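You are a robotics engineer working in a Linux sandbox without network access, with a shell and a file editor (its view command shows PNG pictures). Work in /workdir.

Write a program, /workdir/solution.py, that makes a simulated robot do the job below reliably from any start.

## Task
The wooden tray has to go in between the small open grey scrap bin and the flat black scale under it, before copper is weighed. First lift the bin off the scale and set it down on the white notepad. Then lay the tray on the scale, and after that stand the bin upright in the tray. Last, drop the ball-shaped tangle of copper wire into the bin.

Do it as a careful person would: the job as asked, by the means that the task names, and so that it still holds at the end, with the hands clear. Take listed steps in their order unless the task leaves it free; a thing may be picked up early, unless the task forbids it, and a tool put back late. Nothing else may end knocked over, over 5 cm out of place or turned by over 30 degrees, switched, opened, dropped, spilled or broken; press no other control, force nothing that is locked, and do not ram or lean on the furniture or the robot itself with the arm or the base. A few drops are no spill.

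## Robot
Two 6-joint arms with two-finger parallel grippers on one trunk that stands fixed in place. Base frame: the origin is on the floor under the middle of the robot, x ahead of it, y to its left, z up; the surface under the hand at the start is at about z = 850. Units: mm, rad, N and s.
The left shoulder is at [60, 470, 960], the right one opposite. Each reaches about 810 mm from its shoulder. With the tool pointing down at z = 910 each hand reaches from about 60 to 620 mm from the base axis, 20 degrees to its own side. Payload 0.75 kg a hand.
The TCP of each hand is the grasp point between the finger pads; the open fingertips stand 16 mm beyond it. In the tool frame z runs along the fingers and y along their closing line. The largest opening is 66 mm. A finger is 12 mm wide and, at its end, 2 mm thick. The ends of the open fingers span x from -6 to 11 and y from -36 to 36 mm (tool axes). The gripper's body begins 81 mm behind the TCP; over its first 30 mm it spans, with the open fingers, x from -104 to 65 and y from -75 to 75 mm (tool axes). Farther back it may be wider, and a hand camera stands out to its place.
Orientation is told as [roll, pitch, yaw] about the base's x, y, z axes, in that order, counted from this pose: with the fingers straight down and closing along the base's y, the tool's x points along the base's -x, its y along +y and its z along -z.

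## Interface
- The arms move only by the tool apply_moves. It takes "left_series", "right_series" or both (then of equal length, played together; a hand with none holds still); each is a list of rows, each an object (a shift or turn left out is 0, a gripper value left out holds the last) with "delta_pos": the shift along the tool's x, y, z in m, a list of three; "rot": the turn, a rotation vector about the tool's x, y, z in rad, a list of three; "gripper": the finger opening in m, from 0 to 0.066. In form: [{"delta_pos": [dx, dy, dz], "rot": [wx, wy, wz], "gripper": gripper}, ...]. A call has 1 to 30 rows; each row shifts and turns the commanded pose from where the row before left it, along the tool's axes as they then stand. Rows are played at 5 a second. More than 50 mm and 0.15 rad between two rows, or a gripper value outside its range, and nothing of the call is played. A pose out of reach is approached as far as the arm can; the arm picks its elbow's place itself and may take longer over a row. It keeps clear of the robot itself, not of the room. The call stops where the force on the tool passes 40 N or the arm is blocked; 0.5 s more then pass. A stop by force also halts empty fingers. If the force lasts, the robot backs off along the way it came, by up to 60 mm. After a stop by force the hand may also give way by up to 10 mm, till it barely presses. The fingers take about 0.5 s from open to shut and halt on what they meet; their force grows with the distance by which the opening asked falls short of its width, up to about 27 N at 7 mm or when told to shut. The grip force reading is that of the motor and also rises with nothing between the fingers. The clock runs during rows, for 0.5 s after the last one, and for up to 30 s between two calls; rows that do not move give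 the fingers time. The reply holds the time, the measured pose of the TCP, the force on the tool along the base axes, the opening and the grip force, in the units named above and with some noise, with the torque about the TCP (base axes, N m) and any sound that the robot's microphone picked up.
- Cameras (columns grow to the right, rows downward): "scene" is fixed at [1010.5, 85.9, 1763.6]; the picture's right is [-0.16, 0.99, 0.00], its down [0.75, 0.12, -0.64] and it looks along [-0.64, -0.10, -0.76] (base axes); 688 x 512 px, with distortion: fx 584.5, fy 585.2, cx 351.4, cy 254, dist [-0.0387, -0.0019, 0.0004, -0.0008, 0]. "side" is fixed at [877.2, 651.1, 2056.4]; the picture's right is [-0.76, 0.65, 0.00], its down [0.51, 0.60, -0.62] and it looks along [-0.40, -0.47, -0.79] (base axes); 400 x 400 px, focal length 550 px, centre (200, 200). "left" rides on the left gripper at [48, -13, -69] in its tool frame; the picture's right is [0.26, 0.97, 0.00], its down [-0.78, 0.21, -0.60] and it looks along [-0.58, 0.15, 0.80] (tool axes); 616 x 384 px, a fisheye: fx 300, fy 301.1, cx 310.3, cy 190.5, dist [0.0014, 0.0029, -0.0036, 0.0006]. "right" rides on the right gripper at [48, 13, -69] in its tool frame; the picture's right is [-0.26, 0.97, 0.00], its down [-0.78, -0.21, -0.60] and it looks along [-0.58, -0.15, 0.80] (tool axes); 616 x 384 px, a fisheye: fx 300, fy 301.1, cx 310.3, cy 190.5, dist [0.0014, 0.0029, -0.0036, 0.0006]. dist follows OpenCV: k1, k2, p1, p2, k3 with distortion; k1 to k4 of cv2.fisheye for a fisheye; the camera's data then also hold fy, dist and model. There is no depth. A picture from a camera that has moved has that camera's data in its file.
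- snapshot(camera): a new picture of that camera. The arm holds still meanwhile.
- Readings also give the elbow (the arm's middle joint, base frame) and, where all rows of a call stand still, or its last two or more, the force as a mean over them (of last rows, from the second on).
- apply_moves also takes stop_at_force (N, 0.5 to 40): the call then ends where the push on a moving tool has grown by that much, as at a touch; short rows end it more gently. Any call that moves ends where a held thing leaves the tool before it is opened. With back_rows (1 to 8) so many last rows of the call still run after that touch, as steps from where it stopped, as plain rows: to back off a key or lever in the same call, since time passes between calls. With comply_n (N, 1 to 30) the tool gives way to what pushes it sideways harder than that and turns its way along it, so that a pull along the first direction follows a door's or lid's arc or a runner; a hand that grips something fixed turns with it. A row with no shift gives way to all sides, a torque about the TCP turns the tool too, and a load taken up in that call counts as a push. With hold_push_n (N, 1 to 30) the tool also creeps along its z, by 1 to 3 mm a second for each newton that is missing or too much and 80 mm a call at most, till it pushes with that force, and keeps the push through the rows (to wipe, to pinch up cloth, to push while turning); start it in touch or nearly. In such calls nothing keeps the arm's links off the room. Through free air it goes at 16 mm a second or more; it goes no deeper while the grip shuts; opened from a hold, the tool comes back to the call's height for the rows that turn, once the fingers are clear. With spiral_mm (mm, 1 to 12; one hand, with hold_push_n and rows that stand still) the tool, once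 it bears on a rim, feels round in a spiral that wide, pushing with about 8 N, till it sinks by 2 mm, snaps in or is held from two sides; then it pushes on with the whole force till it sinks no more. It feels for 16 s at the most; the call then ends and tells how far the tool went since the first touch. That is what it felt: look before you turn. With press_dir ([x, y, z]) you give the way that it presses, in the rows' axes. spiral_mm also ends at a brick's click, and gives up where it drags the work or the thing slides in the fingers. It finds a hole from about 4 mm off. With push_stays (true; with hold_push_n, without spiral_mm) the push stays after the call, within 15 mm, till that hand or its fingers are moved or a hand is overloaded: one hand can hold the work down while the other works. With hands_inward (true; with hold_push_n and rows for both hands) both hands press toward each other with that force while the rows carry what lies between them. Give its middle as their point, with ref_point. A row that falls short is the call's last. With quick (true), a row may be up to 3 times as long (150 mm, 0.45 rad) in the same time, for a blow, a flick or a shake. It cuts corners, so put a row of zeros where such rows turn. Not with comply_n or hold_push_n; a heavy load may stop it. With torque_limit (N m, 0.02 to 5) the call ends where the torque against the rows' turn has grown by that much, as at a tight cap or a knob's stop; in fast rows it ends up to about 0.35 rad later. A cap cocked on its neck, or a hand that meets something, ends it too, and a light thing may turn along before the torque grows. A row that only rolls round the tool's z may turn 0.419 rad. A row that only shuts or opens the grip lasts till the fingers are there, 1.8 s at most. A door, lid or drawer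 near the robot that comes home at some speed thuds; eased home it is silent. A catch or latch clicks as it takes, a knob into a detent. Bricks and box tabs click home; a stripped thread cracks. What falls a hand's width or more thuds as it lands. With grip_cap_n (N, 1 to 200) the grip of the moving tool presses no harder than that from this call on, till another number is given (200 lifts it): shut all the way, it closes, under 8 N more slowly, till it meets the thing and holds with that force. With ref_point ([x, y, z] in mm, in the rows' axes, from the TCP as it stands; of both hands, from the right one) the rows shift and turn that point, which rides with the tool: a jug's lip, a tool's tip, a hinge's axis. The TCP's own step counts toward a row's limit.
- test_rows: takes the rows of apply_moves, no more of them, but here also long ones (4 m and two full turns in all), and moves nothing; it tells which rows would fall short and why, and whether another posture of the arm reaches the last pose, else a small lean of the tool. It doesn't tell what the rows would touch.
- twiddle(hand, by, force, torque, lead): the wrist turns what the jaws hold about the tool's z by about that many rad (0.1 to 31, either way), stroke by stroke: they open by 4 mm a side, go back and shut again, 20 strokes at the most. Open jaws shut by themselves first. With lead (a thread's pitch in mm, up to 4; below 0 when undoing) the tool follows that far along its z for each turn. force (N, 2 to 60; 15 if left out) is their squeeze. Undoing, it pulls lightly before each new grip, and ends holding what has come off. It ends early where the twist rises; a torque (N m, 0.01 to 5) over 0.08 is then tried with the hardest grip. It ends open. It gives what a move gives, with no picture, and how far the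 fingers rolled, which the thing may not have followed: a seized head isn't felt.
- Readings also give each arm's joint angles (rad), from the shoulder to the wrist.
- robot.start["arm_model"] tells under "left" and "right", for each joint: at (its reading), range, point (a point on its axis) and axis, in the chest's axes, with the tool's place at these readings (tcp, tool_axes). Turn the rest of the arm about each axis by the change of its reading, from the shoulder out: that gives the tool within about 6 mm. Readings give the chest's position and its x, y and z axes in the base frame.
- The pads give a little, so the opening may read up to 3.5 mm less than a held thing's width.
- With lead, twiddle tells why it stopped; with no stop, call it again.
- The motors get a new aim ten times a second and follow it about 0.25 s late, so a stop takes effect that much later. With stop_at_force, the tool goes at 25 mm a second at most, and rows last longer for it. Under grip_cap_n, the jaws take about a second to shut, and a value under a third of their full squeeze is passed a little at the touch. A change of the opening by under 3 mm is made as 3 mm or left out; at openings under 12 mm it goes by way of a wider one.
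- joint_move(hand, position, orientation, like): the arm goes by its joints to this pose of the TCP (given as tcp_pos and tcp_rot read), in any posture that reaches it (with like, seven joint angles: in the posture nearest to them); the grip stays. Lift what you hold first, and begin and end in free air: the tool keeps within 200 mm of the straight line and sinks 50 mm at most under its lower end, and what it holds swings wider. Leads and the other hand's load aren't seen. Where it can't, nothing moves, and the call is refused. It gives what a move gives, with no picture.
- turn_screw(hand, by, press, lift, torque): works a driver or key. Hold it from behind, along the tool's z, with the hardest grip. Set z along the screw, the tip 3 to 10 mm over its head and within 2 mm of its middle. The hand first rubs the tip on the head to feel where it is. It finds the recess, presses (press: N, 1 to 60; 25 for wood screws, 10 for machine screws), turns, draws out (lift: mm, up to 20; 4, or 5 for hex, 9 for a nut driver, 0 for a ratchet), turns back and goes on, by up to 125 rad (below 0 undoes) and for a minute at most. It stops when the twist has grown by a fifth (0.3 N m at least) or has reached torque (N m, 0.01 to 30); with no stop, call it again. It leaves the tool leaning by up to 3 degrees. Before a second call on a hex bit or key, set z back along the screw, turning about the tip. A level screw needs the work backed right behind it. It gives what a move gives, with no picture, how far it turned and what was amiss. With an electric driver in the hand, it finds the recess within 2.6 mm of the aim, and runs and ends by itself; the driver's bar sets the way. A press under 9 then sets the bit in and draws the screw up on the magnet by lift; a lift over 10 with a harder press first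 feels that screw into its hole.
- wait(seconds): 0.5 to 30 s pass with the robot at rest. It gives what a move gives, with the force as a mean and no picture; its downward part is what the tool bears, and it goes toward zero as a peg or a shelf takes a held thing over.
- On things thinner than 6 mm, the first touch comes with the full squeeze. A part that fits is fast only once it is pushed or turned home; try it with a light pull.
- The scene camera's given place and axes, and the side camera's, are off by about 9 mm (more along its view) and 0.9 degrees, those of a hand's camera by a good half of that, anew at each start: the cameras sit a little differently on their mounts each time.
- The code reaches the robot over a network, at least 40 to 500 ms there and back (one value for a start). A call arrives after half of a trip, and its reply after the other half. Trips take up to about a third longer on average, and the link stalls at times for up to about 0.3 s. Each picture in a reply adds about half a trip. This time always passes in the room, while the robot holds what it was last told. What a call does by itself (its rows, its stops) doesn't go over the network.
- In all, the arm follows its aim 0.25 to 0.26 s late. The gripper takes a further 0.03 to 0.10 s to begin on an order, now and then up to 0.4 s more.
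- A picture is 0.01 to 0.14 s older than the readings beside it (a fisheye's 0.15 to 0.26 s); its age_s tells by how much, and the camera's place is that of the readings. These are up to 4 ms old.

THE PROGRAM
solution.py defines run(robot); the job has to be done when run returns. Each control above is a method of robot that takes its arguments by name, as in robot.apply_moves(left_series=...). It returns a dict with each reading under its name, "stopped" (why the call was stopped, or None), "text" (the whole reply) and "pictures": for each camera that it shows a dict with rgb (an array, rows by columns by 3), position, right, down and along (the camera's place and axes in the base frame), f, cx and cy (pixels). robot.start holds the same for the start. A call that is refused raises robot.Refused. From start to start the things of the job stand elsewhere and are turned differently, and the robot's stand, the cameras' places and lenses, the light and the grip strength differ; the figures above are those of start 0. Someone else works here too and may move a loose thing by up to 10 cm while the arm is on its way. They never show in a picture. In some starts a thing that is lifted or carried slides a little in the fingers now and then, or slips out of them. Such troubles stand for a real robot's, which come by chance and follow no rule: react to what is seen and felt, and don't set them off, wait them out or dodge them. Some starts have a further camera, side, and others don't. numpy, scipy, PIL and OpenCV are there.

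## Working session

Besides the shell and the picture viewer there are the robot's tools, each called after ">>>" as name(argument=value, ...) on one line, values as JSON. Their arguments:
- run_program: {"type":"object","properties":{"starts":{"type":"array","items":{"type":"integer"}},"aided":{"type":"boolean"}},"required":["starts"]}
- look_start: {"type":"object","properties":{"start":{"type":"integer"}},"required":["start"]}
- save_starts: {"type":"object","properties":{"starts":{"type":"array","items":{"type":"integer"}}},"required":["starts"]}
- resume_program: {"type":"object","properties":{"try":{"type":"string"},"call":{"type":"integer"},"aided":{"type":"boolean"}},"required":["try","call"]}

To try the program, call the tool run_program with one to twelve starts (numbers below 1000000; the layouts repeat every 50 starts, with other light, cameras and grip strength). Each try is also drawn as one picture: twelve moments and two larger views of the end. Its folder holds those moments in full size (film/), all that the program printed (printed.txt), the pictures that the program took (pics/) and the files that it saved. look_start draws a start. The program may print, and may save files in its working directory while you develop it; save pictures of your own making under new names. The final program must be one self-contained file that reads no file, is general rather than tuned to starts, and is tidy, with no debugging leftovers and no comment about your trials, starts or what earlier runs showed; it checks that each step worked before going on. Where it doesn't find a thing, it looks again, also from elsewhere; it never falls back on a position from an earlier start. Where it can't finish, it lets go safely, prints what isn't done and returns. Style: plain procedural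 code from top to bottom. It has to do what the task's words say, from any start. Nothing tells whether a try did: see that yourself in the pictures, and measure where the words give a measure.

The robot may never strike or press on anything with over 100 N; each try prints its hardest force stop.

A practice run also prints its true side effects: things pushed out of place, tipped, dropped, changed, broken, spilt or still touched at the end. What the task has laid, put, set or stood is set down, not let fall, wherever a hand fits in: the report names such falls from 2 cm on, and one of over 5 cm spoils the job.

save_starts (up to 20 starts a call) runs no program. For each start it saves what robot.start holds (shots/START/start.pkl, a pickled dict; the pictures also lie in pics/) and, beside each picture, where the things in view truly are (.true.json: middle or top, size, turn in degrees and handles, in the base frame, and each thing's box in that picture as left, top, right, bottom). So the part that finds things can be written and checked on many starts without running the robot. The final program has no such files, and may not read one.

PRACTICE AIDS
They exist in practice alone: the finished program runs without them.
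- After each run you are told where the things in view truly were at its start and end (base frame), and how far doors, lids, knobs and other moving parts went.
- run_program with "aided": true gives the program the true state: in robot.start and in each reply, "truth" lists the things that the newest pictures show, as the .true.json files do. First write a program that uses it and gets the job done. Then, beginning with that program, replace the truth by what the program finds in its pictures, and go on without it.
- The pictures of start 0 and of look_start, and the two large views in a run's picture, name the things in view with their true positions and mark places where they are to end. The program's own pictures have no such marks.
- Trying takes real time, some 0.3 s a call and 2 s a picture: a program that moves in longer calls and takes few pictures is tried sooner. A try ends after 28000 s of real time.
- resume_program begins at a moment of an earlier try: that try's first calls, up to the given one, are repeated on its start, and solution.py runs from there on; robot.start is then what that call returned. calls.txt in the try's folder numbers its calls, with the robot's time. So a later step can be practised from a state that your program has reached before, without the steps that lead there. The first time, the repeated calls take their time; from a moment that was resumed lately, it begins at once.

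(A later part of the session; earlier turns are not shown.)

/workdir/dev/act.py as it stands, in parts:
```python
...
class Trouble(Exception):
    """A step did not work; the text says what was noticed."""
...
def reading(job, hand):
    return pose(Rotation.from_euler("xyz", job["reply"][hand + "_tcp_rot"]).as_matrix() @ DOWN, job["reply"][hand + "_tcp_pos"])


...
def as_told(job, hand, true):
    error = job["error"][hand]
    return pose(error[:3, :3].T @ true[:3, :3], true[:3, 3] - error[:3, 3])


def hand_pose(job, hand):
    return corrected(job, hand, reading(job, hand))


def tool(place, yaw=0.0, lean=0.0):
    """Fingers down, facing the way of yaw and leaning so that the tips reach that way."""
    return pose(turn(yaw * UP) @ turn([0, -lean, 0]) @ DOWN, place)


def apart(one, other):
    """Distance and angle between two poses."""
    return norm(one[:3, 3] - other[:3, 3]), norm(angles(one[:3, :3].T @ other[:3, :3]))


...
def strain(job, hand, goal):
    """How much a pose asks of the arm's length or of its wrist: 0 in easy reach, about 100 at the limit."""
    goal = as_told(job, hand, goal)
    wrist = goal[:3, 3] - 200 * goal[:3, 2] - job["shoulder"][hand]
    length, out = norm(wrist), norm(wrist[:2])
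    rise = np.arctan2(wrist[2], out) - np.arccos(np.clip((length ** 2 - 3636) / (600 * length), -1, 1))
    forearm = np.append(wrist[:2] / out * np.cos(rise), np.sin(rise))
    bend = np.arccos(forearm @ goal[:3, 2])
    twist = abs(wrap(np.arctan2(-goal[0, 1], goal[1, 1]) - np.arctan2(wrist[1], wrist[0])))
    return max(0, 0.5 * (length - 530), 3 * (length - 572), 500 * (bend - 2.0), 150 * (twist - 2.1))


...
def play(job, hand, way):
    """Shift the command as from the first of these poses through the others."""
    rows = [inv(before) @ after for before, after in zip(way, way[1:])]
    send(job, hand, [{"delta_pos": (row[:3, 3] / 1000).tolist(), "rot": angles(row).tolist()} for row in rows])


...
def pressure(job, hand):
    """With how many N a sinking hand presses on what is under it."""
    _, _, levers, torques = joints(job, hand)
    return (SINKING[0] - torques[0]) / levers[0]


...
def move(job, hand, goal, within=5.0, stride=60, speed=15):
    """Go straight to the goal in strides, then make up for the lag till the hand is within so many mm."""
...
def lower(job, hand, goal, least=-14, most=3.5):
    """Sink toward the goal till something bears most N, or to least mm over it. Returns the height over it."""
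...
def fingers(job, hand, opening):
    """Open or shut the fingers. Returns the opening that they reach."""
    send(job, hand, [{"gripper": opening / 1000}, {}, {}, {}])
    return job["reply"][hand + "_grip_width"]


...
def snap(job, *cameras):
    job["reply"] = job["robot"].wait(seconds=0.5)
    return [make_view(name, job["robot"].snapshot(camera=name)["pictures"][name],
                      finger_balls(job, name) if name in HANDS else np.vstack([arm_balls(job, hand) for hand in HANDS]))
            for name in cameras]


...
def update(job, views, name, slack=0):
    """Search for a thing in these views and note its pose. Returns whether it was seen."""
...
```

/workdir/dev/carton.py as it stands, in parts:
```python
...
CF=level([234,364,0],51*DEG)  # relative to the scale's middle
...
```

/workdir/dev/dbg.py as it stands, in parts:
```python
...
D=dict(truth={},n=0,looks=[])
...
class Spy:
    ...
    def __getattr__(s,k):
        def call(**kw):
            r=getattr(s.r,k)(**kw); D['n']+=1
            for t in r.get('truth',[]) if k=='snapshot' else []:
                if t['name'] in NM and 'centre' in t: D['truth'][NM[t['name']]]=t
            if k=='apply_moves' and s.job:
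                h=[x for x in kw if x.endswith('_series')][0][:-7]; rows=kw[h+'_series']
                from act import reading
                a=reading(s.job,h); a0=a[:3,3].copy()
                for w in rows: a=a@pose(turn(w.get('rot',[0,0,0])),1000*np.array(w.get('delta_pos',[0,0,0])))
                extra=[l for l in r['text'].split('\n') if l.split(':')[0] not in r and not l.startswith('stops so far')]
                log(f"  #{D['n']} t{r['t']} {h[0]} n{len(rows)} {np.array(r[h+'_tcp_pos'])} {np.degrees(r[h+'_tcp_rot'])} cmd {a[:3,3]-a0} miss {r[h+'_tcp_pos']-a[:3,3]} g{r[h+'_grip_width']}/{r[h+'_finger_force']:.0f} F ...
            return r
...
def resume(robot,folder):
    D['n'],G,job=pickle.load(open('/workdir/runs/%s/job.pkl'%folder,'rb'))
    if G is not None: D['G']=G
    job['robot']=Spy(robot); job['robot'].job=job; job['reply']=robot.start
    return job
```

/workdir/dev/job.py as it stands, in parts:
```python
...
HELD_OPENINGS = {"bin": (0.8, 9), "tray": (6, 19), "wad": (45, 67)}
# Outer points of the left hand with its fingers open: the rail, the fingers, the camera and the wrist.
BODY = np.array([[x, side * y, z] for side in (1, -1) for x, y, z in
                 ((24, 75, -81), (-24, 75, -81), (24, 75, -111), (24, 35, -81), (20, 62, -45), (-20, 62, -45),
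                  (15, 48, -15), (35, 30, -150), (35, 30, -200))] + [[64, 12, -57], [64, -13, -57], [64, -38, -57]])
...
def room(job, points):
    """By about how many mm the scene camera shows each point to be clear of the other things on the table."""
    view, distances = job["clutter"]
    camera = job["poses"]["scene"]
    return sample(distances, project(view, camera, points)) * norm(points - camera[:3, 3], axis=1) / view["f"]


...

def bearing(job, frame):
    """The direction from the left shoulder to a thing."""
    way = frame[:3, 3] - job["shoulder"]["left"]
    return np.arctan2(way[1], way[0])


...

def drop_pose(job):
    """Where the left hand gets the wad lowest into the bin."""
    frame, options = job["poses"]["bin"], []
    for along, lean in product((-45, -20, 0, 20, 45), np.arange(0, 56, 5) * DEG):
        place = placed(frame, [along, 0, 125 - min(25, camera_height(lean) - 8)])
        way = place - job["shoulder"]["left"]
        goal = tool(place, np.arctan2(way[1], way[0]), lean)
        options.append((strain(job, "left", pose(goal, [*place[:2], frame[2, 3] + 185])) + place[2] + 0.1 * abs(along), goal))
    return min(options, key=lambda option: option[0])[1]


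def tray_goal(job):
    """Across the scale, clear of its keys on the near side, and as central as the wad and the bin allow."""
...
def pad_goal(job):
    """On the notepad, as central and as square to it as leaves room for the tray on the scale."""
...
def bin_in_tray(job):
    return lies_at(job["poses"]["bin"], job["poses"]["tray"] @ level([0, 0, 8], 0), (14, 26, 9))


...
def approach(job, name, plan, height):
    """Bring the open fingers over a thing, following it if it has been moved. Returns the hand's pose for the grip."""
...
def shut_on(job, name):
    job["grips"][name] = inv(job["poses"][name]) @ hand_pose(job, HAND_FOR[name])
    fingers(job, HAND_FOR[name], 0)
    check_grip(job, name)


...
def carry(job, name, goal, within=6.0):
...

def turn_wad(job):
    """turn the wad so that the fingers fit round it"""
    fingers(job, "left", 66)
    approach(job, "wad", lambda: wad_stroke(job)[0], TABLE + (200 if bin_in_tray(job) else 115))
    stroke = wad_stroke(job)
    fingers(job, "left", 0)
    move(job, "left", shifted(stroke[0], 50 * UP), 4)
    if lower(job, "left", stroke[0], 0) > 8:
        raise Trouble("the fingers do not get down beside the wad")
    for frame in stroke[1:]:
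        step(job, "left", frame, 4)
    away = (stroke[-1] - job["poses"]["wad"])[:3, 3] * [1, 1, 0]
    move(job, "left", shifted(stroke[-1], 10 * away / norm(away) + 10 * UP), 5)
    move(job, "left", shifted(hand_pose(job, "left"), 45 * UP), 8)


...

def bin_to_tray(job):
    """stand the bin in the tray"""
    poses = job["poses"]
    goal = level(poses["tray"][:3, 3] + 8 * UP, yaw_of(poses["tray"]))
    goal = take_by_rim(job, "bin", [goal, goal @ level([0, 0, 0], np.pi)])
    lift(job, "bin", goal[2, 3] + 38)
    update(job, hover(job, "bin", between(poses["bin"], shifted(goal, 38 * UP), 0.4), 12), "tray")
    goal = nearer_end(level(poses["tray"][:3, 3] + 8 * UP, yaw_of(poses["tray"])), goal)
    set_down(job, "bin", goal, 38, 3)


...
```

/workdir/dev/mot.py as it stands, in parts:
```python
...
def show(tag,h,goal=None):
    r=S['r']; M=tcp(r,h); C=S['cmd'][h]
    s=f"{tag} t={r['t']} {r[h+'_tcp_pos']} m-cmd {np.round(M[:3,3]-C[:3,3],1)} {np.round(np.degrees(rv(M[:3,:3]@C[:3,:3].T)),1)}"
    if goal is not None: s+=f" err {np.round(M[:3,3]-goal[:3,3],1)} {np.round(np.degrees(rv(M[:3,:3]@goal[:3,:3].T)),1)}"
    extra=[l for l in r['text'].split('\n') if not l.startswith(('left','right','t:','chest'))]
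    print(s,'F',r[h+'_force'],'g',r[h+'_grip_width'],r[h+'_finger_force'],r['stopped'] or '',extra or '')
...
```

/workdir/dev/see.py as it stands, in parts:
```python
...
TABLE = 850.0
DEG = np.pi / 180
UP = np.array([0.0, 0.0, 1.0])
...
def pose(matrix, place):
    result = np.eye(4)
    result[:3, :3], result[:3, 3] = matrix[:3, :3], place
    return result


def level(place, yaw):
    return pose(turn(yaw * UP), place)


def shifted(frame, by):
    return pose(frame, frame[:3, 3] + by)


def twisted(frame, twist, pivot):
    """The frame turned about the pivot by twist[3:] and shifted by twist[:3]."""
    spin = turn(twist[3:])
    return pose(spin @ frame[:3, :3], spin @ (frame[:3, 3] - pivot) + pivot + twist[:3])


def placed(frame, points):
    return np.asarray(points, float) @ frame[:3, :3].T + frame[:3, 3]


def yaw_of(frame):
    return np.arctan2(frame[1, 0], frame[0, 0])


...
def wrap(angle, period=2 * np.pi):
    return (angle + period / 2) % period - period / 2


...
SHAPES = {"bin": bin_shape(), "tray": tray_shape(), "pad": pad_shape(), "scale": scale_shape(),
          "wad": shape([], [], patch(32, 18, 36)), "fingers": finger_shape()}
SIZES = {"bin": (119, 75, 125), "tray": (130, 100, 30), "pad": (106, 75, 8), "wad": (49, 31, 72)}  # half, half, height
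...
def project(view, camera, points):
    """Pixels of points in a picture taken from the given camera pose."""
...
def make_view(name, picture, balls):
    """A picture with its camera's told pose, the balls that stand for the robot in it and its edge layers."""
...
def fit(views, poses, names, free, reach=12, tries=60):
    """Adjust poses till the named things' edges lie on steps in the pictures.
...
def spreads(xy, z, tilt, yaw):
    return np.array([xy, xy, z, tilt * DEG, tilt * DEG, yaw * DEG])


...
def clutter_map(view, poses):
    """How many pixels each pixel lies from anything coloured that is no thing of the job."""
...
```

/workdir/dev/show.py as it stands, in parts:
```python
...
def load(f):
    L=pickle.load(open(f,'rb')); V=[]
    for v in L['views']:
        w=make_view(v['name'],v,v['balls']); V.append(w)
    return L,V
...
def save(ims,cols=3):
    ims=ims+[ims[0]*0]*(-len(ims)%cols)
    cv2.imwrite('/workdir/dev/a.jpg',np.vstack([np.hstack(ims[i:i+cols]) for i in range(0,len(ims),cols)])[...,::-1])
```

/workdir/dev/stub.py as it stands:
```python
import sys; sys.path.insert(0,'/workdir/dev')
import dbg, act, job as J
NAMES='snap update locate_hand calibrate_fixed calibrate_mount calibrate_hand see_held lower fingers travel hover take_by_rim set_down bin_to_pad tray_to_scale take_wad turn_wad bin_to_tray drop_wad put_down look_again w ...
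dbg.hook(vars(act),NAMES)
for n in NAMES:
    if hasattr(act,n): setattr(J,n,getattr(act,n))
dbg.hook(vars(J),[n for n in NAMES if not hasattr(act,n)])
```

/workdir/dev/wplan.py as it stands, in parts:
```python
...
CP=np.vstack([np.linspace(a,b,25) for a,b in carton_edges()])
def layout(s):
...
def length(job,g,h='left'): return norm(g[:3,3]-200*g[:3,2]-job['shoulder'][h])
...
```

>>> run_program(starts=[37,32], aided=true)

```text
start 37: the program crashed; ended at 163 s after 133 calls; force stops 0; side effects: copper wad is still touched; picture: runs/019_start37/film.png
truly, at the start (base frame, mm): parts bin middle [510.0, -60.0, 931.0], turned 90.0 degrees; notepad middle [434.0, -301.0, 854.0], turned -7.0 degrees; wooden tray middle [449.0, 236.0, 865.0], turned -85.0 degrees; kitchen scale pan top [508.0, -60.0, 868.0], turned -90.0 degrees; wooden tray top [449.0, 236.0, 858.0], turned -85.0 degrees; tangled copper wad middle [653.0, 86.0, 886.0], turned 174.0 degrees; parts bin top [510.0, -60.0, 873.0], turned 90.0 degrees; kettle base plug middle [321.0, 800.0, 990.0], turned 90.0 degrees; kitchen scale middle [490.0, -60.0, 859.0], turned -90.0 degrees; copper wire hank middle [520.0, 680.0, 855.0], turned 69.0 degrees
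truly, at the end (base frame, mm): parts bin middle [431.0, -311.0, 920.0], turned 90.0 degrees; notepad middle [434.0, -301.0, 854.0], turned -7.0 degrees; wooden tray middle [449.0, 236.0, 865.0], turned -85.0 degrees; kitchen scale pan top [508.0, -60.0, 868.0], turned -90.0 degrees; wooden tray top [449.0, 236.0, 858.0], turned -85.0 degrees; tangled copper wad middle [668.0, 93.0, 886.0], turned -158.0 degrees; parts bin top [431.0, -311.0, 862.0], turned 90.0 degrees; copper wire hank middle [672.0, 240.0, 858.0], turned 42.0 degrees; copper wire hank middle [723.0, 284.0, 858.0], turned 51.0 degrees; green scrap carton middle [724.0, 304.0, 915.0], turned 51.0 degrees; spliced lead middle [650.0, -120.0, 853.0], turned 102.0 degrees; kitchen scale middle [490.0, -60.0, 859.0], turned -90.0 degrees; small red pliers middle [830.0, 247.0, 855.0], turned -124.0 degrees; small red pliers handle middle [847.0, 244.0, 855.0], turned to 0.0 degrees (shut 0.0, open 32.0); blue wire offcut middle [913.0, 170.0, 855.0], turned -34.0 degrees; cardboard sheet middle [915.0, -8.0, 852.0], turned 83.0 degrees
truly, parts that move: kitchen scale tare button slides from 0 (shut) to 2 (open) mm: -0 at the start, -0 to -0 on the way, -0 at the end; small red pliers handle turns from 0 (shut) to 32 (open) degrees: 0 at the start, 0 to 0 on the way, 0 at the end
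saved 79 [653.0, 86.0, 886.0] y174.0 t0 155.26947756956392
[670.0, 92.0, 886.0] y-160.0 t0 122.20335266711916
Traceback (most recent call last):
  File "solution.py", line 11, in run
    take_wad(job); snap(job,'scene'); print(T(),job['reply']['left_grip_width'])
    ~~~~~~~~^^^^^
  File "/workdir/dev/dbg.py", line 48, in w
    try: r=f(job,*a,**k)
           ~^^^^^^^^^^^^
  File "/workdir/dev/job.py", line 361, in take_wad
    raise Trouble("the fingers do not get down round the wad")
act.Trouble: the fingers do not get down round the wad

start 32: the program crashed; ended at 160 s after 131 calls; force stops 0; side effects: copper wad is still touched; picture: runs/019_start32/film.png
truly, at the start (base frame, mm): parts bin middle [510.0, 40.0, 931.0], turned 90.0 degrees; notepad middle [472.0, -187.0, 854.0], turned -180.0 degrees; wooden tray middle [414.0, 313.0, 865.0], turned -178.0 degrees; kitchen scale pan top [508.0, 40.0, 868.0], turned -90.0 degrees; wooden tray top [414.0, 313.0, 858.0], turned -178.0 degrees; tangled copper wad middle [691.0, 169.0, 886.0], turned -22.0 degrees; parts bin top [510.0, 40.0, 873.0], turned 90.0 degrees; kitchen scale middle [490.0, 40.0, 859.0], turned -90.0 degrees
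truly, at the end (base frame, mm): parts bin middle [472.0, -184.0, 920.0], turned 89.0 degrees; notepad middle [472.0, -187.0, 854.0], turned -180.0 degrees; wooden tray middle [414.0, 313.0, 865.0], turned -178.0 degrees; kitchen scale pan top [508.0, 40.0, 868.0], turned -90.0 degrees; wooden tray top [414.0, 313.0, 858.0], turned -178.0 degrees; tangled copper wad middle [707.0, 178.0, 886.0], turned 5.0 degrees; parts bin top [472.0, -184.0, 862.0], turned 89.0 degrees; copper wire hank middle [672.0, 340.0, 858.0], turned 42.0 degrees; spliced lead middle [650.0, -20.0, 853.0], turned 102.0 degrees; copper wire hank middle [723.0, 383.0, 858.0], turned 51.0 degrees; green scrap carton middle [724.0, 404.0, 915.0], turned 51.0 degrees; small red pliers middle [830.0, 347.0, 855.0], turned -124.0 degrees; small red pliers handle middle [847.0, 344.0, 855.0], turned to 0.0 degrees (shut 0.0, open 32.0); cardboard sheet middle [915.0, 92.0, 852.0], turned 83.0 degrees; blue wire offcut middle [913.0, 270.0, 855.0], turned -34.0 degrees; large motor stator middle [946.0, 92.0, 944.0], turned 97.0 degrees
truly, parts that move: kitchen scale tare button slides from 0 (shut) to 2 (open) mm: 1.1 at the start, -0 to 1.5 on the way, -0 at the end; small red pliers handle turns from 0 (shut) to 32 (open) degrees: 0 at the start, 0 to 0 on the way, 0 at the end
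saved 74 [691.0, 169.0, 886.0] y-22.0 t0 176.50724040240073
[705.0, 174.0, 886.0] y3.0 t0 131.91678417578848
Traceback (most recent call last):
  File "solution.py", line 11, in run
    take_wad(job); snap(job,'scene'); print(T(),job['reply']['left_grip_width'])
    ~~~~~~~~^^^^^
  File "/workdir/dev/dbg.py", line 48, in w
    try: r=f(job,*a,**k)
           ~^^^^^^^^^^^^
  File "/workdir/dev/job.py", line 361, in take_wad
    raise Trouble("the fingers do not get down round the wad")
act.Trouble: the fingers do not get down round the wad
```

```bash
cd /workdir; awk '/> turn_wad/{f=1} f' runs/019_start32/dbg.txt | cut -c1-200 | head -90; cat dev/show.py
```

```text
> turn_wad
> fingers left 66
  #75 t87.5 l n4 [ 294.3  296.1 1129.3] [-2.1 -6.9  3.5] cmd [0. 0. 0.] miss [ 0.2 -0.3  0.1] g66.0/0 F[-2  2 -2]
< fingers 66.0
> travel left [623.2 166.1 950.5] 965.0
  #76 t89.1 l n5 [ 374.6  257.4 1088.6] [ -4.  -18.1   1.3] cmd [ 82.6 -35.6 -46.3] miss [-2.3 -3.1  5.6] g66.0/0 F[ 0 -2  6]
  #77 t90.8 l n5 [ 458.3  227.1 1039.5] [ -3.6 -29.8  -2.3] cmd [ 85.5 -32.9 -41.6] miss [-1.8  2.6 -7.5] g66.0/0 F[-12   8  -4]
  #78 t92.4 l n5 [ 543.5  188.3 1006. ] [ -4.7 -42.8  -4.8] cmd [ 84.7 -38.5 -33.6] miss [ 0.5 -0.3  0.1] g66.0/0 F[-14   9  -2]
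  #79 t94.0 l n5 [627.4 151.7 965. ] [ -4.9 -54.6  -7.2] cmd [ 82.4 -35.5 -41.2] miss [ 1.5 -1.1  0.2] g66.0/0 F[-16  10   2]
  #80 t95.1 l n2 [628.3 152.2 952.8] [ -4.6 -55.2  -7.6] cmd [ -3.7   2.6 -19.7] miss [ 4.6 -2.1  7.5] g66.0/0 F[ 3 -3  6]
  snap 84 scene side left
< update True  | wad [686.2 177.  886. ] y67.1 t0.0 (e [0.5 0.  0.1] -0 T0)
< hand left True [-4.6  7.   0.6] [ 3.9 -1.  -4.6]
> fingers left 0
  #85 t98.9 l n4 [627.8 152.4 949.6] [ -4.5 -55.1  -7.9] cmd [0. 0. 0.] miss [-0.5  0.2 -2.1] g0.0/24 F[-4  3  2]
< fingers 0.0
  #86 t100.0 l n2 [627.  159.  942.1] [ -5.7 -54.3  -5.9] cmd [-0.7  7.3 16.4] miss [ -0.1  -0.7 -23.9] g0.0/24 F[ 17 -14  -5]
> lower left [623.3 166.1 895.5] 0
  #87 t101.6 l n5 [628.1 159.5 930.6] [ -7.6 -54.7  -4.1] cmd [ -0.6   1.1 -39.4] miss [ 1.7 -0.6 27.9] g0.0/24 F[ 3 -5  5]
  #88 t103.2 l n5 [628.7 159.9 918. ] [ -7.5 -54.7  -4. ] cmd [ -0.2  -0.4 -12. ] miss [ 0.8  0.8 -0.6] g0.0/24 F[ 2 -3  4]
  #89 t104.9 l n5 [628.2 159.5 905.6] [ -7.2 -54.7  -4.6] cmd [ -0.8  -0.8 -12. ] miss [ 0.3  0.4 -0.4] g0.0/24 F[ 3 -3  5]
  #90 t106.1 l n3 [627.4 160.2 896.5] [ -6.6 -54.   -5.1] cmd [-0.3 -0.4 -6.7] miss [-0.5  1.1 -2.4] g0.0/24 F[-4  3  4]
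  #91 t106.9 l n1 [626.8 160.  895.9] [ -6.6 -53.8  -5.1] cmd [0. 0. 3.] miss [-0.6 -0.2 -3.6] g0.0/24 F[-6  4  1]
< lower 1.6274427737887436
  #92 t108.4 l n4 [634.6 155.6 894.5] [ -6.7 -54.5  -5. ] cmd [10.1 -4.9 -1.1] miss [-2.3  0.5 -0.3] g0.0/24 F[-13  10   6]
  #93 t109.8 l n4 [644.5 149.8 896.8] [ -7.3 -55.   -4.8] cmd [10.6 -4.   1.8] miss [-0.7 -1.8  0.5] g0.0/24 F[-15  11   5]
  #94 t111.2 l n4 [653.7 145.3 896. ] [ -6.8 -55.   -4.7] cmd [ 7.6 -7.2 -1.2] miss [1.6 2.7 0.4] g0.0/24 F[-15  12   4]
  #95 t112.7 l n4 [661.6 136.5 895.4] [ -7.2 -54.8  -4.3] cmd [ 7.8 -9.4 -0.6] miss [0.1 0.6 0. ] g0.0/24 F[-18  14   4]
  #96 t114.1 l n4 [670.3 128.5 894.8] [ -6.5 -54.2  -5.5] cmd [10.7 -4.3 -0.5] miss [-2.  -3.7 -0.1] g0.0/24 F[-19  14   3]
  #97 t115.7 l n5 [683.6 130.8 894.8] [ -7.3 -54.8  -4.5] cmd [13.7  3.   0.2] miss [-0.4 -0.7 -0.2] g0.0/24 F[-20  13   3]
  #98 t116.8 l n2 [685.7 126.4 904.6] [ -7.4 -54.8  -3.9] cmd [-1.2 -9.2 10.7] miss [ 3.3  4.8 -0.9] g0.0/24 F[-21  16   2]
  #99 t117.8 l n2 [681.8 121.  904.3] [ -6.6 -54.6  -5.1] cmd [-4.2 -4.2 18.4] miss [  0.3  -1.2 -18.7] g0.0/24 F[14 -9 -4]
  #100 t119.4 l n5 [680.1 120.7 940.9] [ -6.2 -54.   -5.7] cmd [ 1.1 -0.7 50.2] miss [ -2.8   0.4 -13.6] g0.0/24 F[ 0  1 -8]
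  #101 t120.6 l n2 [681.8 121.3 949.2] [ -6.2 -54.3  -5.3] cmd [1.7 0.3 8.4] miss [ 0.   0.3 -0.1] g0.0/24 F[ 7 -3 -7]
> fingers left 34
  #102 t122.2 l n4 [682.  121.  951.8] [ -6.6 -54.5  -5. ] cmd [0. 0. 0.] miss [ 0.2 -0.3  2.6] g33.9/0 F[-2  2 -7]
< fingers 33.9
  #103 t123.4 l n3 [671.5 125.6 970.6] [ -6.6 -54.6  -5. ] cmd [-13.7   4.4  13.1] miss [3.2 0.2 5.7] g33.9/0 F[ 23 -16  -2]
  #104 t124.7 l n3 [657.6 127.3 989.5] [ -6.3 -54.4  -5.2] cmd [-13.5   2.   19.3] miss [-0.4 -0.3 -0.4] g33.9/0 F[ 18 -12  -3]
  #105 t125.9 l n3 [ 645.4  130.2 1009.3] [ -5.8 -54.1  -5.3] cmd [-11.9   3.8  18.3] miss [-0.3 -0.9  1.5] g33.9/0 F[ 21 -16  -1]
> travel left [ 290.  310. 1130.]
  #106 t127.6 l n5 [ 557.5  175.  1043. ] [ -6.2 -42.8  -2.4] cmd [-87.9  43.4  29.2] miss [0.  1.4 4.5] g33.9/0 F[ 18 -12   1]
  #107 t129.2 l n5 [ 471.   215.8 1073.7] [ -6.3 -30.8   0.5] cmd [-87.6  41.7  26.1] miss [ 1.1 -0.9  4.6] g33.9/0 F[ 14 -10   4]
  #108 t130.9 l n5 [ 382.   259.7 1102.3] [ -5.5 -18.8   2.4] cmd [-88.7  44.   25.6] miss [-0.3 -0.1  3. ] g33.9/0 F[12 -9  5]
  #109 t132.5 l n5 [ 293.3  303.8 1131.7] [-4.  -7.1  5.1] cmd [-87.4  43.3  27. ] miss [-1.3  0.8  2.4] g33.9/0 F[ 9 -8  7]
> travel right [ 290. -310. 1130.]
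  #110 t133.6 r n2 [ 302.3 -324.8 1129.7] [-3.2 -7.7  3.3] cmd [  1.3   3.  -14.5] miss [-1.5 -2.1  6.2] g33.6/0 F[1 0 8]
  snap 113 scene side
> wad_in_bin .
< wad_in_bin False
< update True  | bin [ 461.9 -173.8  920.3] y-1.3 t0.4 (e [-0.1 -0.7  0.4] 1 T0)
< update True  | tray [410.6 324.3 865. ] y1.2 t0.0 (e [-0.  -0.3  0.1] -0 T0)
< update True  | wad [700.3 182.3 886. ] y91.5 t0.0 (e [0.5 0.5 0.1] -1 T0)
> take_wad
> fingers left 66
  #114 t139.2 l n4 [ 291.4  304.8 1130.9] [-3.8 -6.7  5.1] cmd [0. 0. 0.] miss [-0.7  0.5 -0.7] g66.0/0 F[ 6 -2  1]
< fingers 66.0
> travel left [700.3 182.3 949. ] 965.0
  #115 t140.8 l n5 [ 391.4  273.4 1085.7] [ -7.7 -18.   -3.9] cmd [105.  -33.6 -53.6] miss [-5.   2.2  8.4] g66.0/0 F[ 0 -1  5]
  #116 t142.5 l n5 [ 498.2  238.5 1048.1] [-10.2 -31.2 -13.6] cmd [109.2 -34.8 -31.7] miss [-2.4 -0.1 -5.9] g66.0/0 F[-14   6  -5]
  #117 t144.1 l n5 [ 602.6  206.6 1005.5] [-10.4 -44.  -23.3] cmd [103.3 -30.8 -42.1] miss [ 1.1 -1.1 -0.5] g66.0/0 F[-17   6  -3]
  #118 t145.8 l n5 [707.5 175.3 966.3] [ -6.3 -57.2 -36.6] cmd [102.3 -31.3 -41.1] miss [ 2.6 -0.   1.9] g66.0/0 F[-25   7  -1]
  #119 t147.1 l n3 [706.5 174.5 950. ] [ -6.8 -57.2 -36.5] cmd [ -4.5   0.7 -23.1] miss [ 3.5 -1.5  6.8] g66.0/0 F[ 6 -2  6]
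  snap 123 scene side left
< update True  | wad [700.5 182.2 886. ] y90.9 t0.0 (e [0.7 0.4 0.1] -1 T0)
< hand left True [-6.9  0.8 -3.7] [ 3.7 -1.3 -4.1]
  #124 t150.1 l n2 [706.  180.9 945. ] [ -6.5 -56.1 -37.4] cmd [2.4 6.3 2.8] miss [-2.2 -0.2 -4.9] g66.0/0 F[-25   6   0]
  #125 t151.2 l n2 [707.2 181.2 948.3] [ -6.5 -56.4 -37.6] cmd [1.5 0.5 2.9] miss [-0.3 -0.2  0.4] g66.0/0 F[-26   6   0]
> lower left [700.5 182.2 894. ] 0 9
  #126 t152.8 l n5 [706.9 181.6 938.6] [ -6.6 -56.5 -37.7] cmd [ -1.9   0.9 -17.3] miss [ 1.6 -0.5  7.6] g66.0/0 F[ 6 -2  6]
  #127 t154.4 l n5 [707.5 181.1 929.5] [ -7.2 -56.8 -37.1] cmd [  0.5  -0.2 -12. ] miss [ 0.1 -0.3  2.9] g66.0/0 F[ 6 -1  6]
  #128 t156.1 l n5 [708.5 180.4 924.2] [ -6.9 -57.5 -36.8] cmd [ -0.1   0.3 -12. ] miss [ 1.1 -1.   6.7] g66.0/0 F[ 6 -1  8]
  #129 t157.7 l n5 [708.5 180.1 923.6] [ -6.4 -57.5 -37.3] cmd [ -1.1   1.  -12. ] miss [ 1.1 -1.3 11.4] g66.0/0 F[-7  1 11]
  #130 t159.3 l n5 [708.8 179.9 923.3] [ -6.5 -57.4 -37.5] cmd [ -1.1   1.3 -12. ] miss [ 1.4 -1.5 11.7] g66.0/0 F[-20   3  15]
  #131 t160.2 l n1 [707.3 180.7 923.6] [ -6.6 -56.  -37.6] cmd [ 0. -0. 20.] miss [ -1.5   0.8 -19.7] g66.0/0 F[-16   3   7]
< lower 25.64889942597631
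! take_wad Trouble('the fingers do not get down round the wad')
import sys; sys.path.insert(0,'/workdir/dev')
import pickle,numpy as np,cv2
from see import *
import act
def load(f):
    L=pickle.load(open(f,'rb')); V=[]
    for v in L['views']:
        w=make_view(v['name'],v,v['balls']); V.append(w)
    return L,V
def overlay(v,poses,names,size=500,half=170):
    cam=poses[v['name']]; c=project(v,cam,placed(poses[names[0]],[[0,0,40]]))[0]
    h=half*v['f']/norm(cam[:3,3]-poses[names[0]][:3,3]); s=size/(2*h); o=c-h
    im=cv2.warpAffine(v['rgb'],np.array([[s,0,-s*o[0]],[0,s,-s*o[1]]]),(size,size),flags=cv2.INTER_CUBIC)
    for n in names:
        p,_=outline(v,poses,n)
        for q in (project(v,cam,p)-o)*s: cv2.circle(im,(int(q[0]),int(q[1])),1,(0,255,0),-1)
    return im
def save(ims,cols=3):
    ims=ims+[ims[0]*0]*(-len(ims)%cols)
    cv2.imwrite('/workdir/dev/a.jpg',np.vstack([np.hstack(ims[i:i+cols]) for i in range(0,len(ims),cols)])[...,::-1])
```

View /workdir/runs/019_start32/film.png

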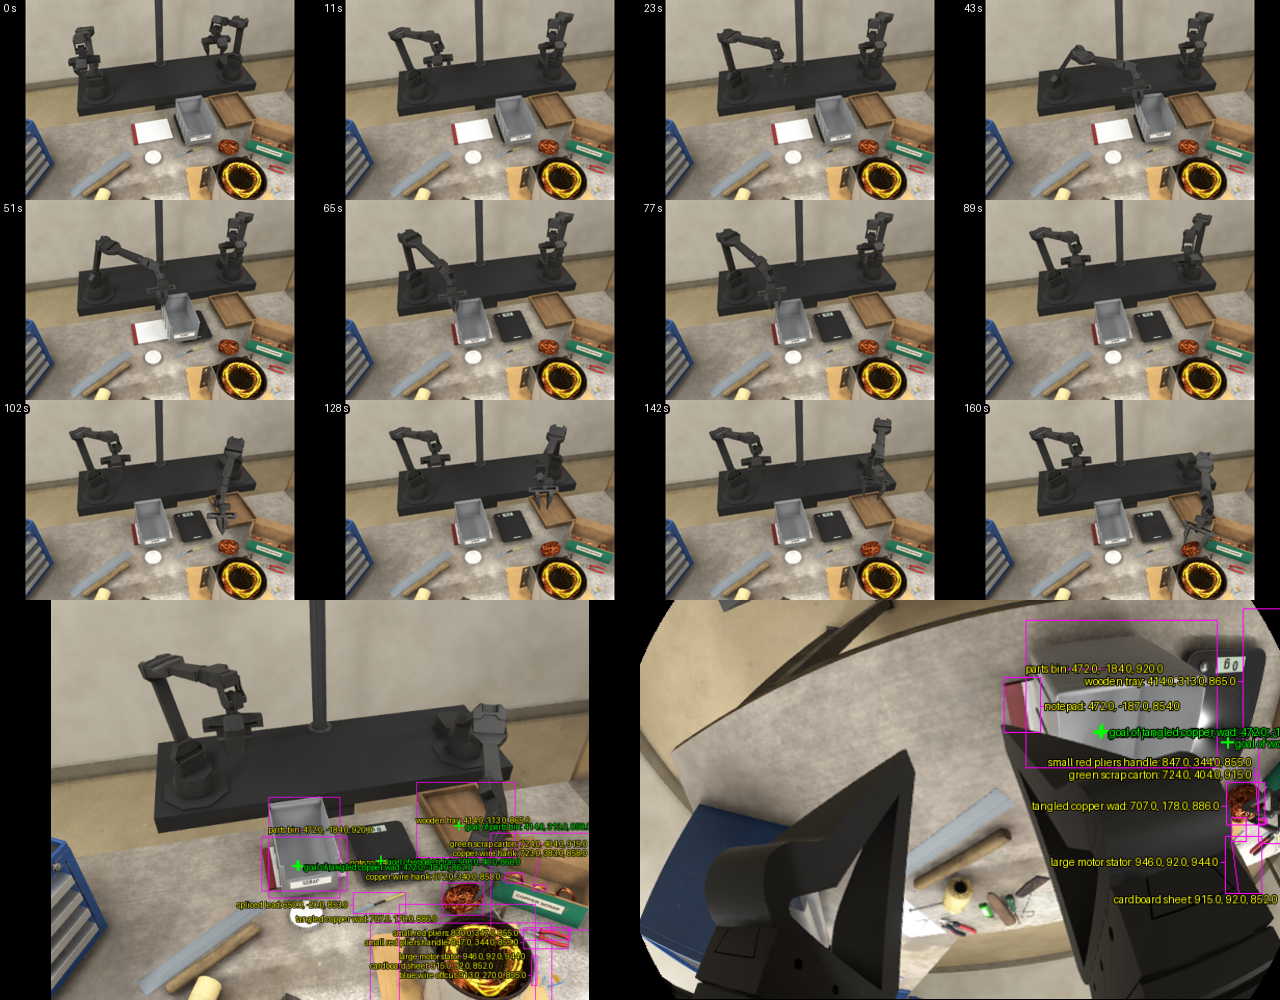

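```bash
cd /workdir; python3 - <<'E'
s=open('dev/dbg.py').read()
s=s.replace("""miss {r[h+'_tcp_pos']-a[:3,3]} g""","""miss {r[h+'_tcp_pos']-D.pop('goal',a)[:3,3]} p{pressure(dict(s.job,reply=r),h):.1f} g""").replace("from act import reading","from act import reading,pressure")
open('dev/dbg.py','w').write(s)
s=open('dev/stub.py').read()
s+='''
_step=act.step
def step(job,hand,goal,speed=20):
    dbg.D['goal']=act.as_told(job,hand,goal); _step(job,hand,goal,speed)
act.step=J.step=step
'''
open('dev/stub.py','w').write(s)
E
cat > dev/tw.py <<'E'
from stub import *
from job import *
def T(): 
    t=dbg.D['truth']['wad']; return f"{t['centre']} y{t['yaw']} t{t['tilt']}"
def twist(job,p0,p1,lean=50,back=5,depth=12):
    P=job['poses']; fingers(job,'left',66)
    def plan(): return level(P['wad'][:3,3],bearing(job,P['wad'])+p0*DEG)@tool([-back,0,78],0,lean*DEG)
    approach(job,'wad',lambda:shifted(plan(),-30*UP),TABLE+115)
    g=plan(); print('twist',p0,p1,lean,back,depth,'mis %.0f'%(wrap(yaw_of(P['wad'])-bearing(job,P['wad']),np.pi)/DEG),T())
    move(job,'left',shifted(g,18*UP),3)
    h=lower(job,'left',g,-36); snap(job,'scene','left'); print('  height %.0f'%h,T())
    now=reading(job,'left'); c=as_told(job,'left',P['wad'])[:3,3]
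    play(job,'left',[now]+[twisted(now,[0,0,-depth,0,0,k*DEG],c) for k in np.linspace(0,p1-p0,12)])
    print('  p %.1f'%pressure(job,'left'),(reading(job,'left')-now)[2,3]); snap(job,'scene','left'); print('  ',T())
    move(job,'left',shifted(hand_pose(job,'left'),30*UP),8)
    v=snap(job,*job['fixed']); update(job,v,'wad'); print('  ',T())
E
cat > solution.py <<'E'
import sys; sys.path.insert(0,'/workdir/dev')
from tw import *
def run(robot):
    job=dbg.resume(robot,'019_start32')
    twist(job,-10,25)
    twist(job,-10,25)
    twist(job,25,-10,45,0)
    twist(job,25,-10,55,12)
E
```

```text
(no output)
```

>>> resume_program(try="019_start32", call=74, aided=true)

```text
start 32: the program ran to its end; ended at 200 s after 115 calls; force stops 0; side effects: scrap carton is still touched; picture: runs/020_start32/film.png
truly, at the start (base frame, mm): parts bin middle [510.0, 40.0, 931.0], turned 90.0 degrees; notepad middle [472.0, -187.0, 854.0], turned -180.0 degrees; wooden tray middle [414.0, 313.0, 865.0], turned -178.0 degrees; kitchen scale pan top [508.0, 40.0, 868.0], turned -90.0 degrees; wooden tray top [414.0, 313.0, 858.0], turned -178.0 degrees; tangled copper wad middle [691.0, 169.0, 886.0], turned -22.0 degrees; parts bin top [510.0, 40.0, 873.0], turned 90.0 degrees; kitchen scale middle [490.0, 40.0, 859.0], turned -90.0 degrees
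truly, at the end (base frame, mm): parts bin middle [472.0, -184.0, 920.0], turned 89.0 degrees; notepad middle [472.0, -187.0, 854.0], turned -180.0 degrees; wooden tray middle [414.0, 313.0, 865.0], turned -178.0 degrees; kitchen scale pan top [508.0, 40.0, 868.0], turned -90.0 degrees; wooden tray top [414.0, 313.0, 858.0], turned -178.0 degrees; tangled copper wad middle [694.0, 175.0, 886.0], turned 73.0 degrees; parts bin top [472.0, -184.0, 862.0], turned 89.0 degrees; copper wire hank middle [672.0, 340.0, 858.0], turned 42.0 degrees; copper wire hank middle [723.0, 384.0, 858.0], turned 51.0 degrees; spliced lead middle [650.0, -20.0, 853.0], turned 102.0 degrees; green scrap carton middle [724.0, 404.0, 915.0], turned 51.0 degrees; small red pliers middle [830.0, 347.0, 855.0], turned -124.0 degrees; small red pliers handle middle [847.0, 344.0, 855.0], turned to 0.0 degrees (shut 0.0, open 32.0); kitchen scale middle [490.0, 40.0, 859.0], turned -90.0 degrees; blue wire offcut middle [913.0, 270.0, 855.0], turned -34.0 degrees; cardboard sheet middle [915.0, 92.0, 852.0], turned 83.0 degrees
truly, parts that move: kitchen scale tare button slides from 0 (shut) to 2 (open) mm: -0 at the start, -0 to -0 on the way, -0 at the end; small red pliers handle turns from 0 (shut) to 32 (open) degrees: 0 at the start, 0 to 0 on the way, 0 at the end
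twist -10 25 50 5 12 mis -88 [691.0, 169.0, 886.0] y-22.0 t0
  height 6 [689.0, 171.0, 886.0] y-21.0 t0
  p 3.3 -5.199999999999932
   [688.0, 176.0, 886.0] y13.0 t0
   [688.0, 177.0, 886.0] y13.0 t0
twist -10 25 50 5 12 mis -53 [688.0, 177.0, 886.0] y13.0 t0
  height -6 [688.0, 177.0, 886.0] y17.0 t0
  p 2.1 -7.7000000000000455
   [694.0, 178.0, 886.0] y59.0 t0
   [694.0, 178.0, 886.0] y60.0 t0
twist 25 -10 45 0 12 mis -7 [694.0, 178.0, 886.0] y60.0 t0
  height -14 [693.0, 179.0, 886.0] y66.0 t0
  p -7.5 -36.0
   [694.0, 177.0, 886.0] y69.0 t0
   [693.0, 177.0, 886.0] y69.0 t0
twist 25 -10 55 12 12 mis 2 [693.0, 177.0, 886.0] y69.0 t0
  height -35 [694.0, 175.0, 886.0] y72.0 t0
  p -1.6 -20.899999999999977
   [694.0, 176.0, 886.0] y73.0 t0
   [694.0, 175.0, 886.0] y73.0 t0
```

```bash
cd /workdir/dev; python3 - <<'E'
s=open('job.py').read()
old=s[s.index('def bearing('):s.index('def drop_pose(')]
s=s.replace(old,'''def bearing(job, place):
    """The direction from the left shoulder to a place."""
    way = place - job["shoulder"]["left"]
    return np.arctan2(way[1], way[0])


def wad_grip(job):
    """A grip on the wad that is in reach, keeps the hand clear and, if that is to be had, lies across the wad as it is."""
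    poses, options = job["poses"], []
    middle = placed(poses["wad"], 38 * UP)
    for aside, lean, short in product(range(-90, 91, 5), (0, 10, 20, 25, 30, 35, 40, 45, 50, 55), (7, 14)):
        grip = tool(middle, bearing(job, middle) + aside * DEG, lean * DEG) @ level([0, 0, -short], 0)
        skew = abs(wrap(heading(grip) - yaw_of(poses["wad"]), np.pi))
        points = placed(grip, BODY)
        clear = room(job, points[points[:, 2] < TABLE + 130]).min() + 8
        for name in ("bin", "tray"):
            clear = min(clear, (np.abs(placed(inv(poses[name]), points)) - SIZES[name]).max(1).min())
        options.append((strain(job, "left", shifted(grip, 15 * UP)) + 2 * max(0, 20 - clear) + 0.15 * lean + 0.4 * short
                        + (40 * skew ** 2 if skew < SKEW else 25 + 5 * skew), grip))
    return min(options, key=lambda option: option[0])[1]


''')
s=s.replace('''        way = place - job["shoulder"]["left"]
        goal = tool(place, np.arctan2(way[1], way[0]), lean)
''','''        goal = tool(place, bearing(job, place), lean)
''')
s=s.replace('''# Outer points of''','''SKEW = 25 * DEG  # by so much the wad may lie askew for the fingers to go round it
# Outer points of''')
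old=s[s.index('def turn_wad('):s.index('def bin_to_tray(')]
s=s.replace(old,'''def turn_wad(job, grip, angle):
    """Rest the open fingers on the wad and twist it where it lies."""
    wad = job["poses"]["wad"]
    start = twisted(grip, [0, 0, 0, 0, 0, -angle / 2], wad[:3, 3])
    start = pose(start, [*(wad[:2, 3] - 7 * start[:2, 2]), TABLE + 72])
    move(job, "left", shifted(start, 22 * UP), 3)
    press = 12 if lower(job, "left", start, -12) > -10 else 0
    now, middle = reading(job, "left"), as_told(job, "left", wad)[:3, 3]
    play(job, "left", [now] + [twisted(now, [0, 0, -press, 0, 0, part], middle) for part in np.linspace(0, angle, 12)])
    job["poses"]["wad"] = wad @ level([0, 0, 0], angle)
    now = hand_pose(job, "left")
    move(job, "left", pose(now, [*now[:2, 3], TABLE + 100]), 6)


def take_wad(job):
    """pick up the wad"""
    fingers(job, "left", 66)
    for _ in range(4):
        grip = approach(job, "wad", lambda: wad_grip(job), TABLE + (200 if bin_in_tray(job) else 115))
        skew = wrap(heading(grip) - yaw_of(job["poses"]["wad"]), np.pi)
        if abs(skew) < SKEW + 3 * DEG:
            break
        turn_wad(job, grip, np.clip(skew, -40 * DEG, 40 * DEG))
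    else:
        raise Trouble("the wad does not turn so that the fingers fit round it")
    move(job, "left", shifted(grip, 50 * UP), 3)
    if lower(job, "left", grip, 0, 8) > 12:
        raise Trouble("the fingers do not get down round the wad")
    shut_on(job, "wad")
    carry(job, "wad", shifted(job["poses"]["wad"], 22 * UP), 8)
    if not bin_in_tray(job):
        now = hand_pose(job, "left")
        carry(job, "wad", pose(now, [*job["free place"], now[2, 3]]) @ inv(job["grips"]["wad"]), 10)


''')
open('job.py','w').write(s)
s=open('act.py').read()
s=s.replace('''def apart(''','''def heading(frame):
    """The way that a tool faces."""
    return np.arctan2(-frame[0, 1], frame[1, 1])


def apart(''').replace("np.arctan2(-goal[0, 1], goal[1, 1])","heading(goal)")
open('act.py','w').write(s)
E
cat > t13.py <<'E'
from wplan import *
import time,os
os.makedirs('cache',exist_ok=True)
def full(s):
    job=layout(s); P=job['poses']
    st=pickle.load(open(f'/workdir/shots/{s}/start.pkl','rb')); v=make_view('scene',st['pictures']['scene'],np.zeros((0,4)))
    P['scene']=v['told']
    if not os.path.exists(f'cache/{s}.npy'):
        Q,_=fit([v],P,['bin','tray','pad','wad'],{'scene':(v['told'][:3,3],spreads(15,10,1,1))},28,200); np.save(f'cache/{s}.npy',Q['scene'])
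    P['scene']=np.load(f'cache/{s}.npy'); job['clutter']=v,clutter_map(v,P)
    return job
if __name__=='__main__':
  for s in range(40):
    job=full(s); P=job['poses']; CPw=placed(P['scale']@CF,CP); P['bin']=pad_goal(job); P['tray']=tray_goal(job)
    tp=placed(P['tray'],SHAPES['tray']['points']); o=''
    for k in range(3):
        g=wad_grip(job); sk=wrap(heading(g)-yaw_of(P['wad']),np.pi)
        if abs(sk)<SKEW+3*DEG: break
        a=np.clip(sk,-40*DEG,40*DEG); w=P['wad']; S=[]
        for e,z in((-.5,62),(.5,55)):
            st=twisted(g,[0,0,0,0,0,e*a],w[:3,3]); S.append(pose(st,[*(w[:2,3]-7*st[:2,2]),TABLE+z]))
        o+=' tw%.0f l%.0f ca%.0f tr%.0f'%(sk/DEG,max(length(job,x) for x in S),min(clear(x,CPw) for x in S),min(clear(x,tp) for x in S)); P['wad']=w@level([0,0,0],a)
    print('%2d ph%3.0f sk%3.0f L%.0f z%.0f l%.0f carton %2.0f tray %2.0f'%(s,(heading(g)-bearing(job,g[:3,3]))/DEG,sk/DEG,np.degrees(np.arccos(-g[2,2])),g[2,3]-850,length(job,shifted(g,15*UP)),clear(g,CPw),clear(g,tp)),o)
E
python3 t13.py
```

```text
 0 ph -5 sk 15 L50 z47 l532 carton 13 tray  9  tw55 l556 ca5 tr-3
 1 ph 10 sk 23 L45 z43 l552 carton 20 tray  9  tw63 l573 ca-3 tr1
 2 ph 25 sk-20 L30 z50 l542 carton 33 tray 19 
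 3 ph-10 sk  0 L40 z43 l511 carton 25 tray 30  tw-40 l529 ca0 tr33
 4 ph 10 sk 25 L45 z48 l536 carton 10 tray 14  tw65 l561 ca-12 tr2
 5 ph 15 sk-11 L25 z51 l532 carton 43 tray 33 
 6 ph 15 sk-20 L30 z50 l578 carton 20 tray 19 
 7 ph -5 sk -4 L35 z44 l523 carton 38 tray 34  tw-44 l534 ca17 tr37
 8 ph-25 sk 18 L35 z44 l563 carton  8 tray 19 
 9 ph-30 sk 24 L55 z46 l564 carton 23 tray  1 
10 ph 40 sk 19 L25 z44 l569 carton 61 tray 20 
11 ph  5 sk-17 L55 z46 l494 carton 28 tray 12 
12 ph 40 sk -0 L30 z50 l556 carton 58 tray 18 
13 ph -5 sk  7 L50 z42 l521 carton 25 tray  5  tw47 l540 ca3 tr-5
14 ph  5 sk -5 L45 z43 l554 carton 19 tray  9  tw-37 l563 ca2 tr1
15 ph-10 sk 23 L40 z43 l525 carton 15 tray 14  tw68 l539 ca10 tr8
16 ph-10 sk 20 L50 z47 l554 carton 15 tray  8  tw60 l583 ca6 tr-3
17 ph-25 sk  0 L55 z46 l562 carton 12 tray  3  tw38 l606 ca13 tr-6
18 ph 10 sk-16 L45 z43 l544 carton 42 tray  9 
19 ph 10 sk-16 L45 z43 l544 carton 42 tray  9 
20 ph  5 sk 22 L55 z46 l509 carton 27 tray  1  tw62 l534 ca-2 tr-9
21 ph 20 sk-13 L30 z50 l544 carton 24 tray 19 
22 ph 15 sk-16 L40 z43 l530 carton  7 tray 14 
23 ph 30 sk -9 L30 z50 l546 carton 44 tray 18 
24 ph 40 sk 11 L25 z44 l568 carton 58 tray 20 
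25 ph -5 sk 16 L30 z44 l565 carton -0 tray 23  tw76 l585 ca7 tr23
26 ph-10 sk 23 L55 z42 l535 carton 23 tray  2  tw68 l553 ca-2 tr-9
27 ph  5 sk  3 L50 z42 l524 carton 28 tray  5 
28 ph 15 sk-17 L45 z43 l528 carton 41 tray  9 
29 ph-35 sk 20 L45 z43 l551 carton  8 tray  9 
30 ph-15 sk 14 L55 z46 l533 carton 22 tray -2  tw54 l570 ca9 tr-9
31 ph -5 sk 17 L35 z44 l525 carton 20 tray 36  tw72 l529 ca15 tr21
32 ph -5 sk  1 L50 z47 l542 carton 18 tray  9  tw81 l565 ca-4 tr-5 tw41 l565 ca-4 tr-5
33 ph 10 sk -0 L40 z43 l533 carton 26 tray 13 
34 ph-10 sk 15 L55 z46 l527 carton 23 tray -1  tw55 l559 ca11 tr-10
35 ph 10 sk  0 L45 z43 l550 carton 23 tray  9  tw-35 l568 ca4 tr8
36 ph 10 sk -4 L35 z49 l529 carton 34 tray 24 
37 ph  0 sk 23 L55 z46 l535 carton 25 tray 22  tw68 l561 ca3 tr13
38 ph 10 sk  5 L45 z48 l530 carton 17 tray 11  tw45 l554 ca-6 tr1
39 ph -0 sk 24 L40 z43 l525 carton 13 tray 14  tw64 l536 ca2 tr8
```

```bash
cd /workdir/dev; cat > t14.py <<'E'
from t13 import *
import show,sys
ims=[]
for s in map(int,sys.argv[1:]):
    job=full(s); P=job['poses']; v,D=job['clutter']; CPw=placed(P['scale']@CF,CP); P['bin']=pad_goal(job); P['tray']=tray_goal(job)
    g=wad_grip(job); rgb=v['rgb'].copy(); rgb[D<0]=rgb[D<0]*0.5+[127,0,127]
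    c=project(v,P['scene'],P['wad'][:3,3])+[20,-35]; h=90; k=500/(2*h); o=c-h
    im=cv2.warpAffine(rgb,np.array([[k,0,-k*o[0]],[0,k,-k*o[1]]]),(500,500),flags=cv2.INTER_NEAREST)
    B=placed(g,BODY)
    for pts,col,r in((CPw,(0,255,255),1),(B[B[:,2]<980],(255,255,0),3),(placed(P['tray'],SHAPES['tray']['points']),(255,128,0),1)):
        for q in (project(v,P['scene'],pts)-o)*k: cv2.circle(im,(int(q[0]),int(q[1])),r,col,-1)
    ims.append(im)
show.save(ims)
E
python3 t14.py 8 25 29 10 20 34; head -12 carton.py
```

```text
import sys; sys.path.insert(0,'/workdir/dev')
import pickle,numpy as np,cv2
from see import *
CF=level([234,364,0],51*DEG)  # relative to the scale's middle
A,B=122,70
def carton_edges():
    r=corners(A,B,90); f=corners(A,B,0)
    E=[(r[i],r[(i+1)%4]) for i in range(4)]+[(r[i],f[i]) for i in range(4)]
    E+=[([-A,-40,90],[-A,-35,120]),([-A,-35,120],[-A,50,120]),([-A,50,120],[-A,52,90]),([-A,B,90],[-A+10,B,130]),([-A+10,B,130],[A,B,130])]
    return np.array(E,float)
BOXES=[((-25,25),(-75,75),(-111,-81)),((-22,25),(-62,62),(-81,-45)),((30,65),(-35,10),(-95,-56)),((-35,35),(-35,35),(-200,-111)),((-104,-25),(-30,30),(-125,-95))]
def box_edges(b):
```

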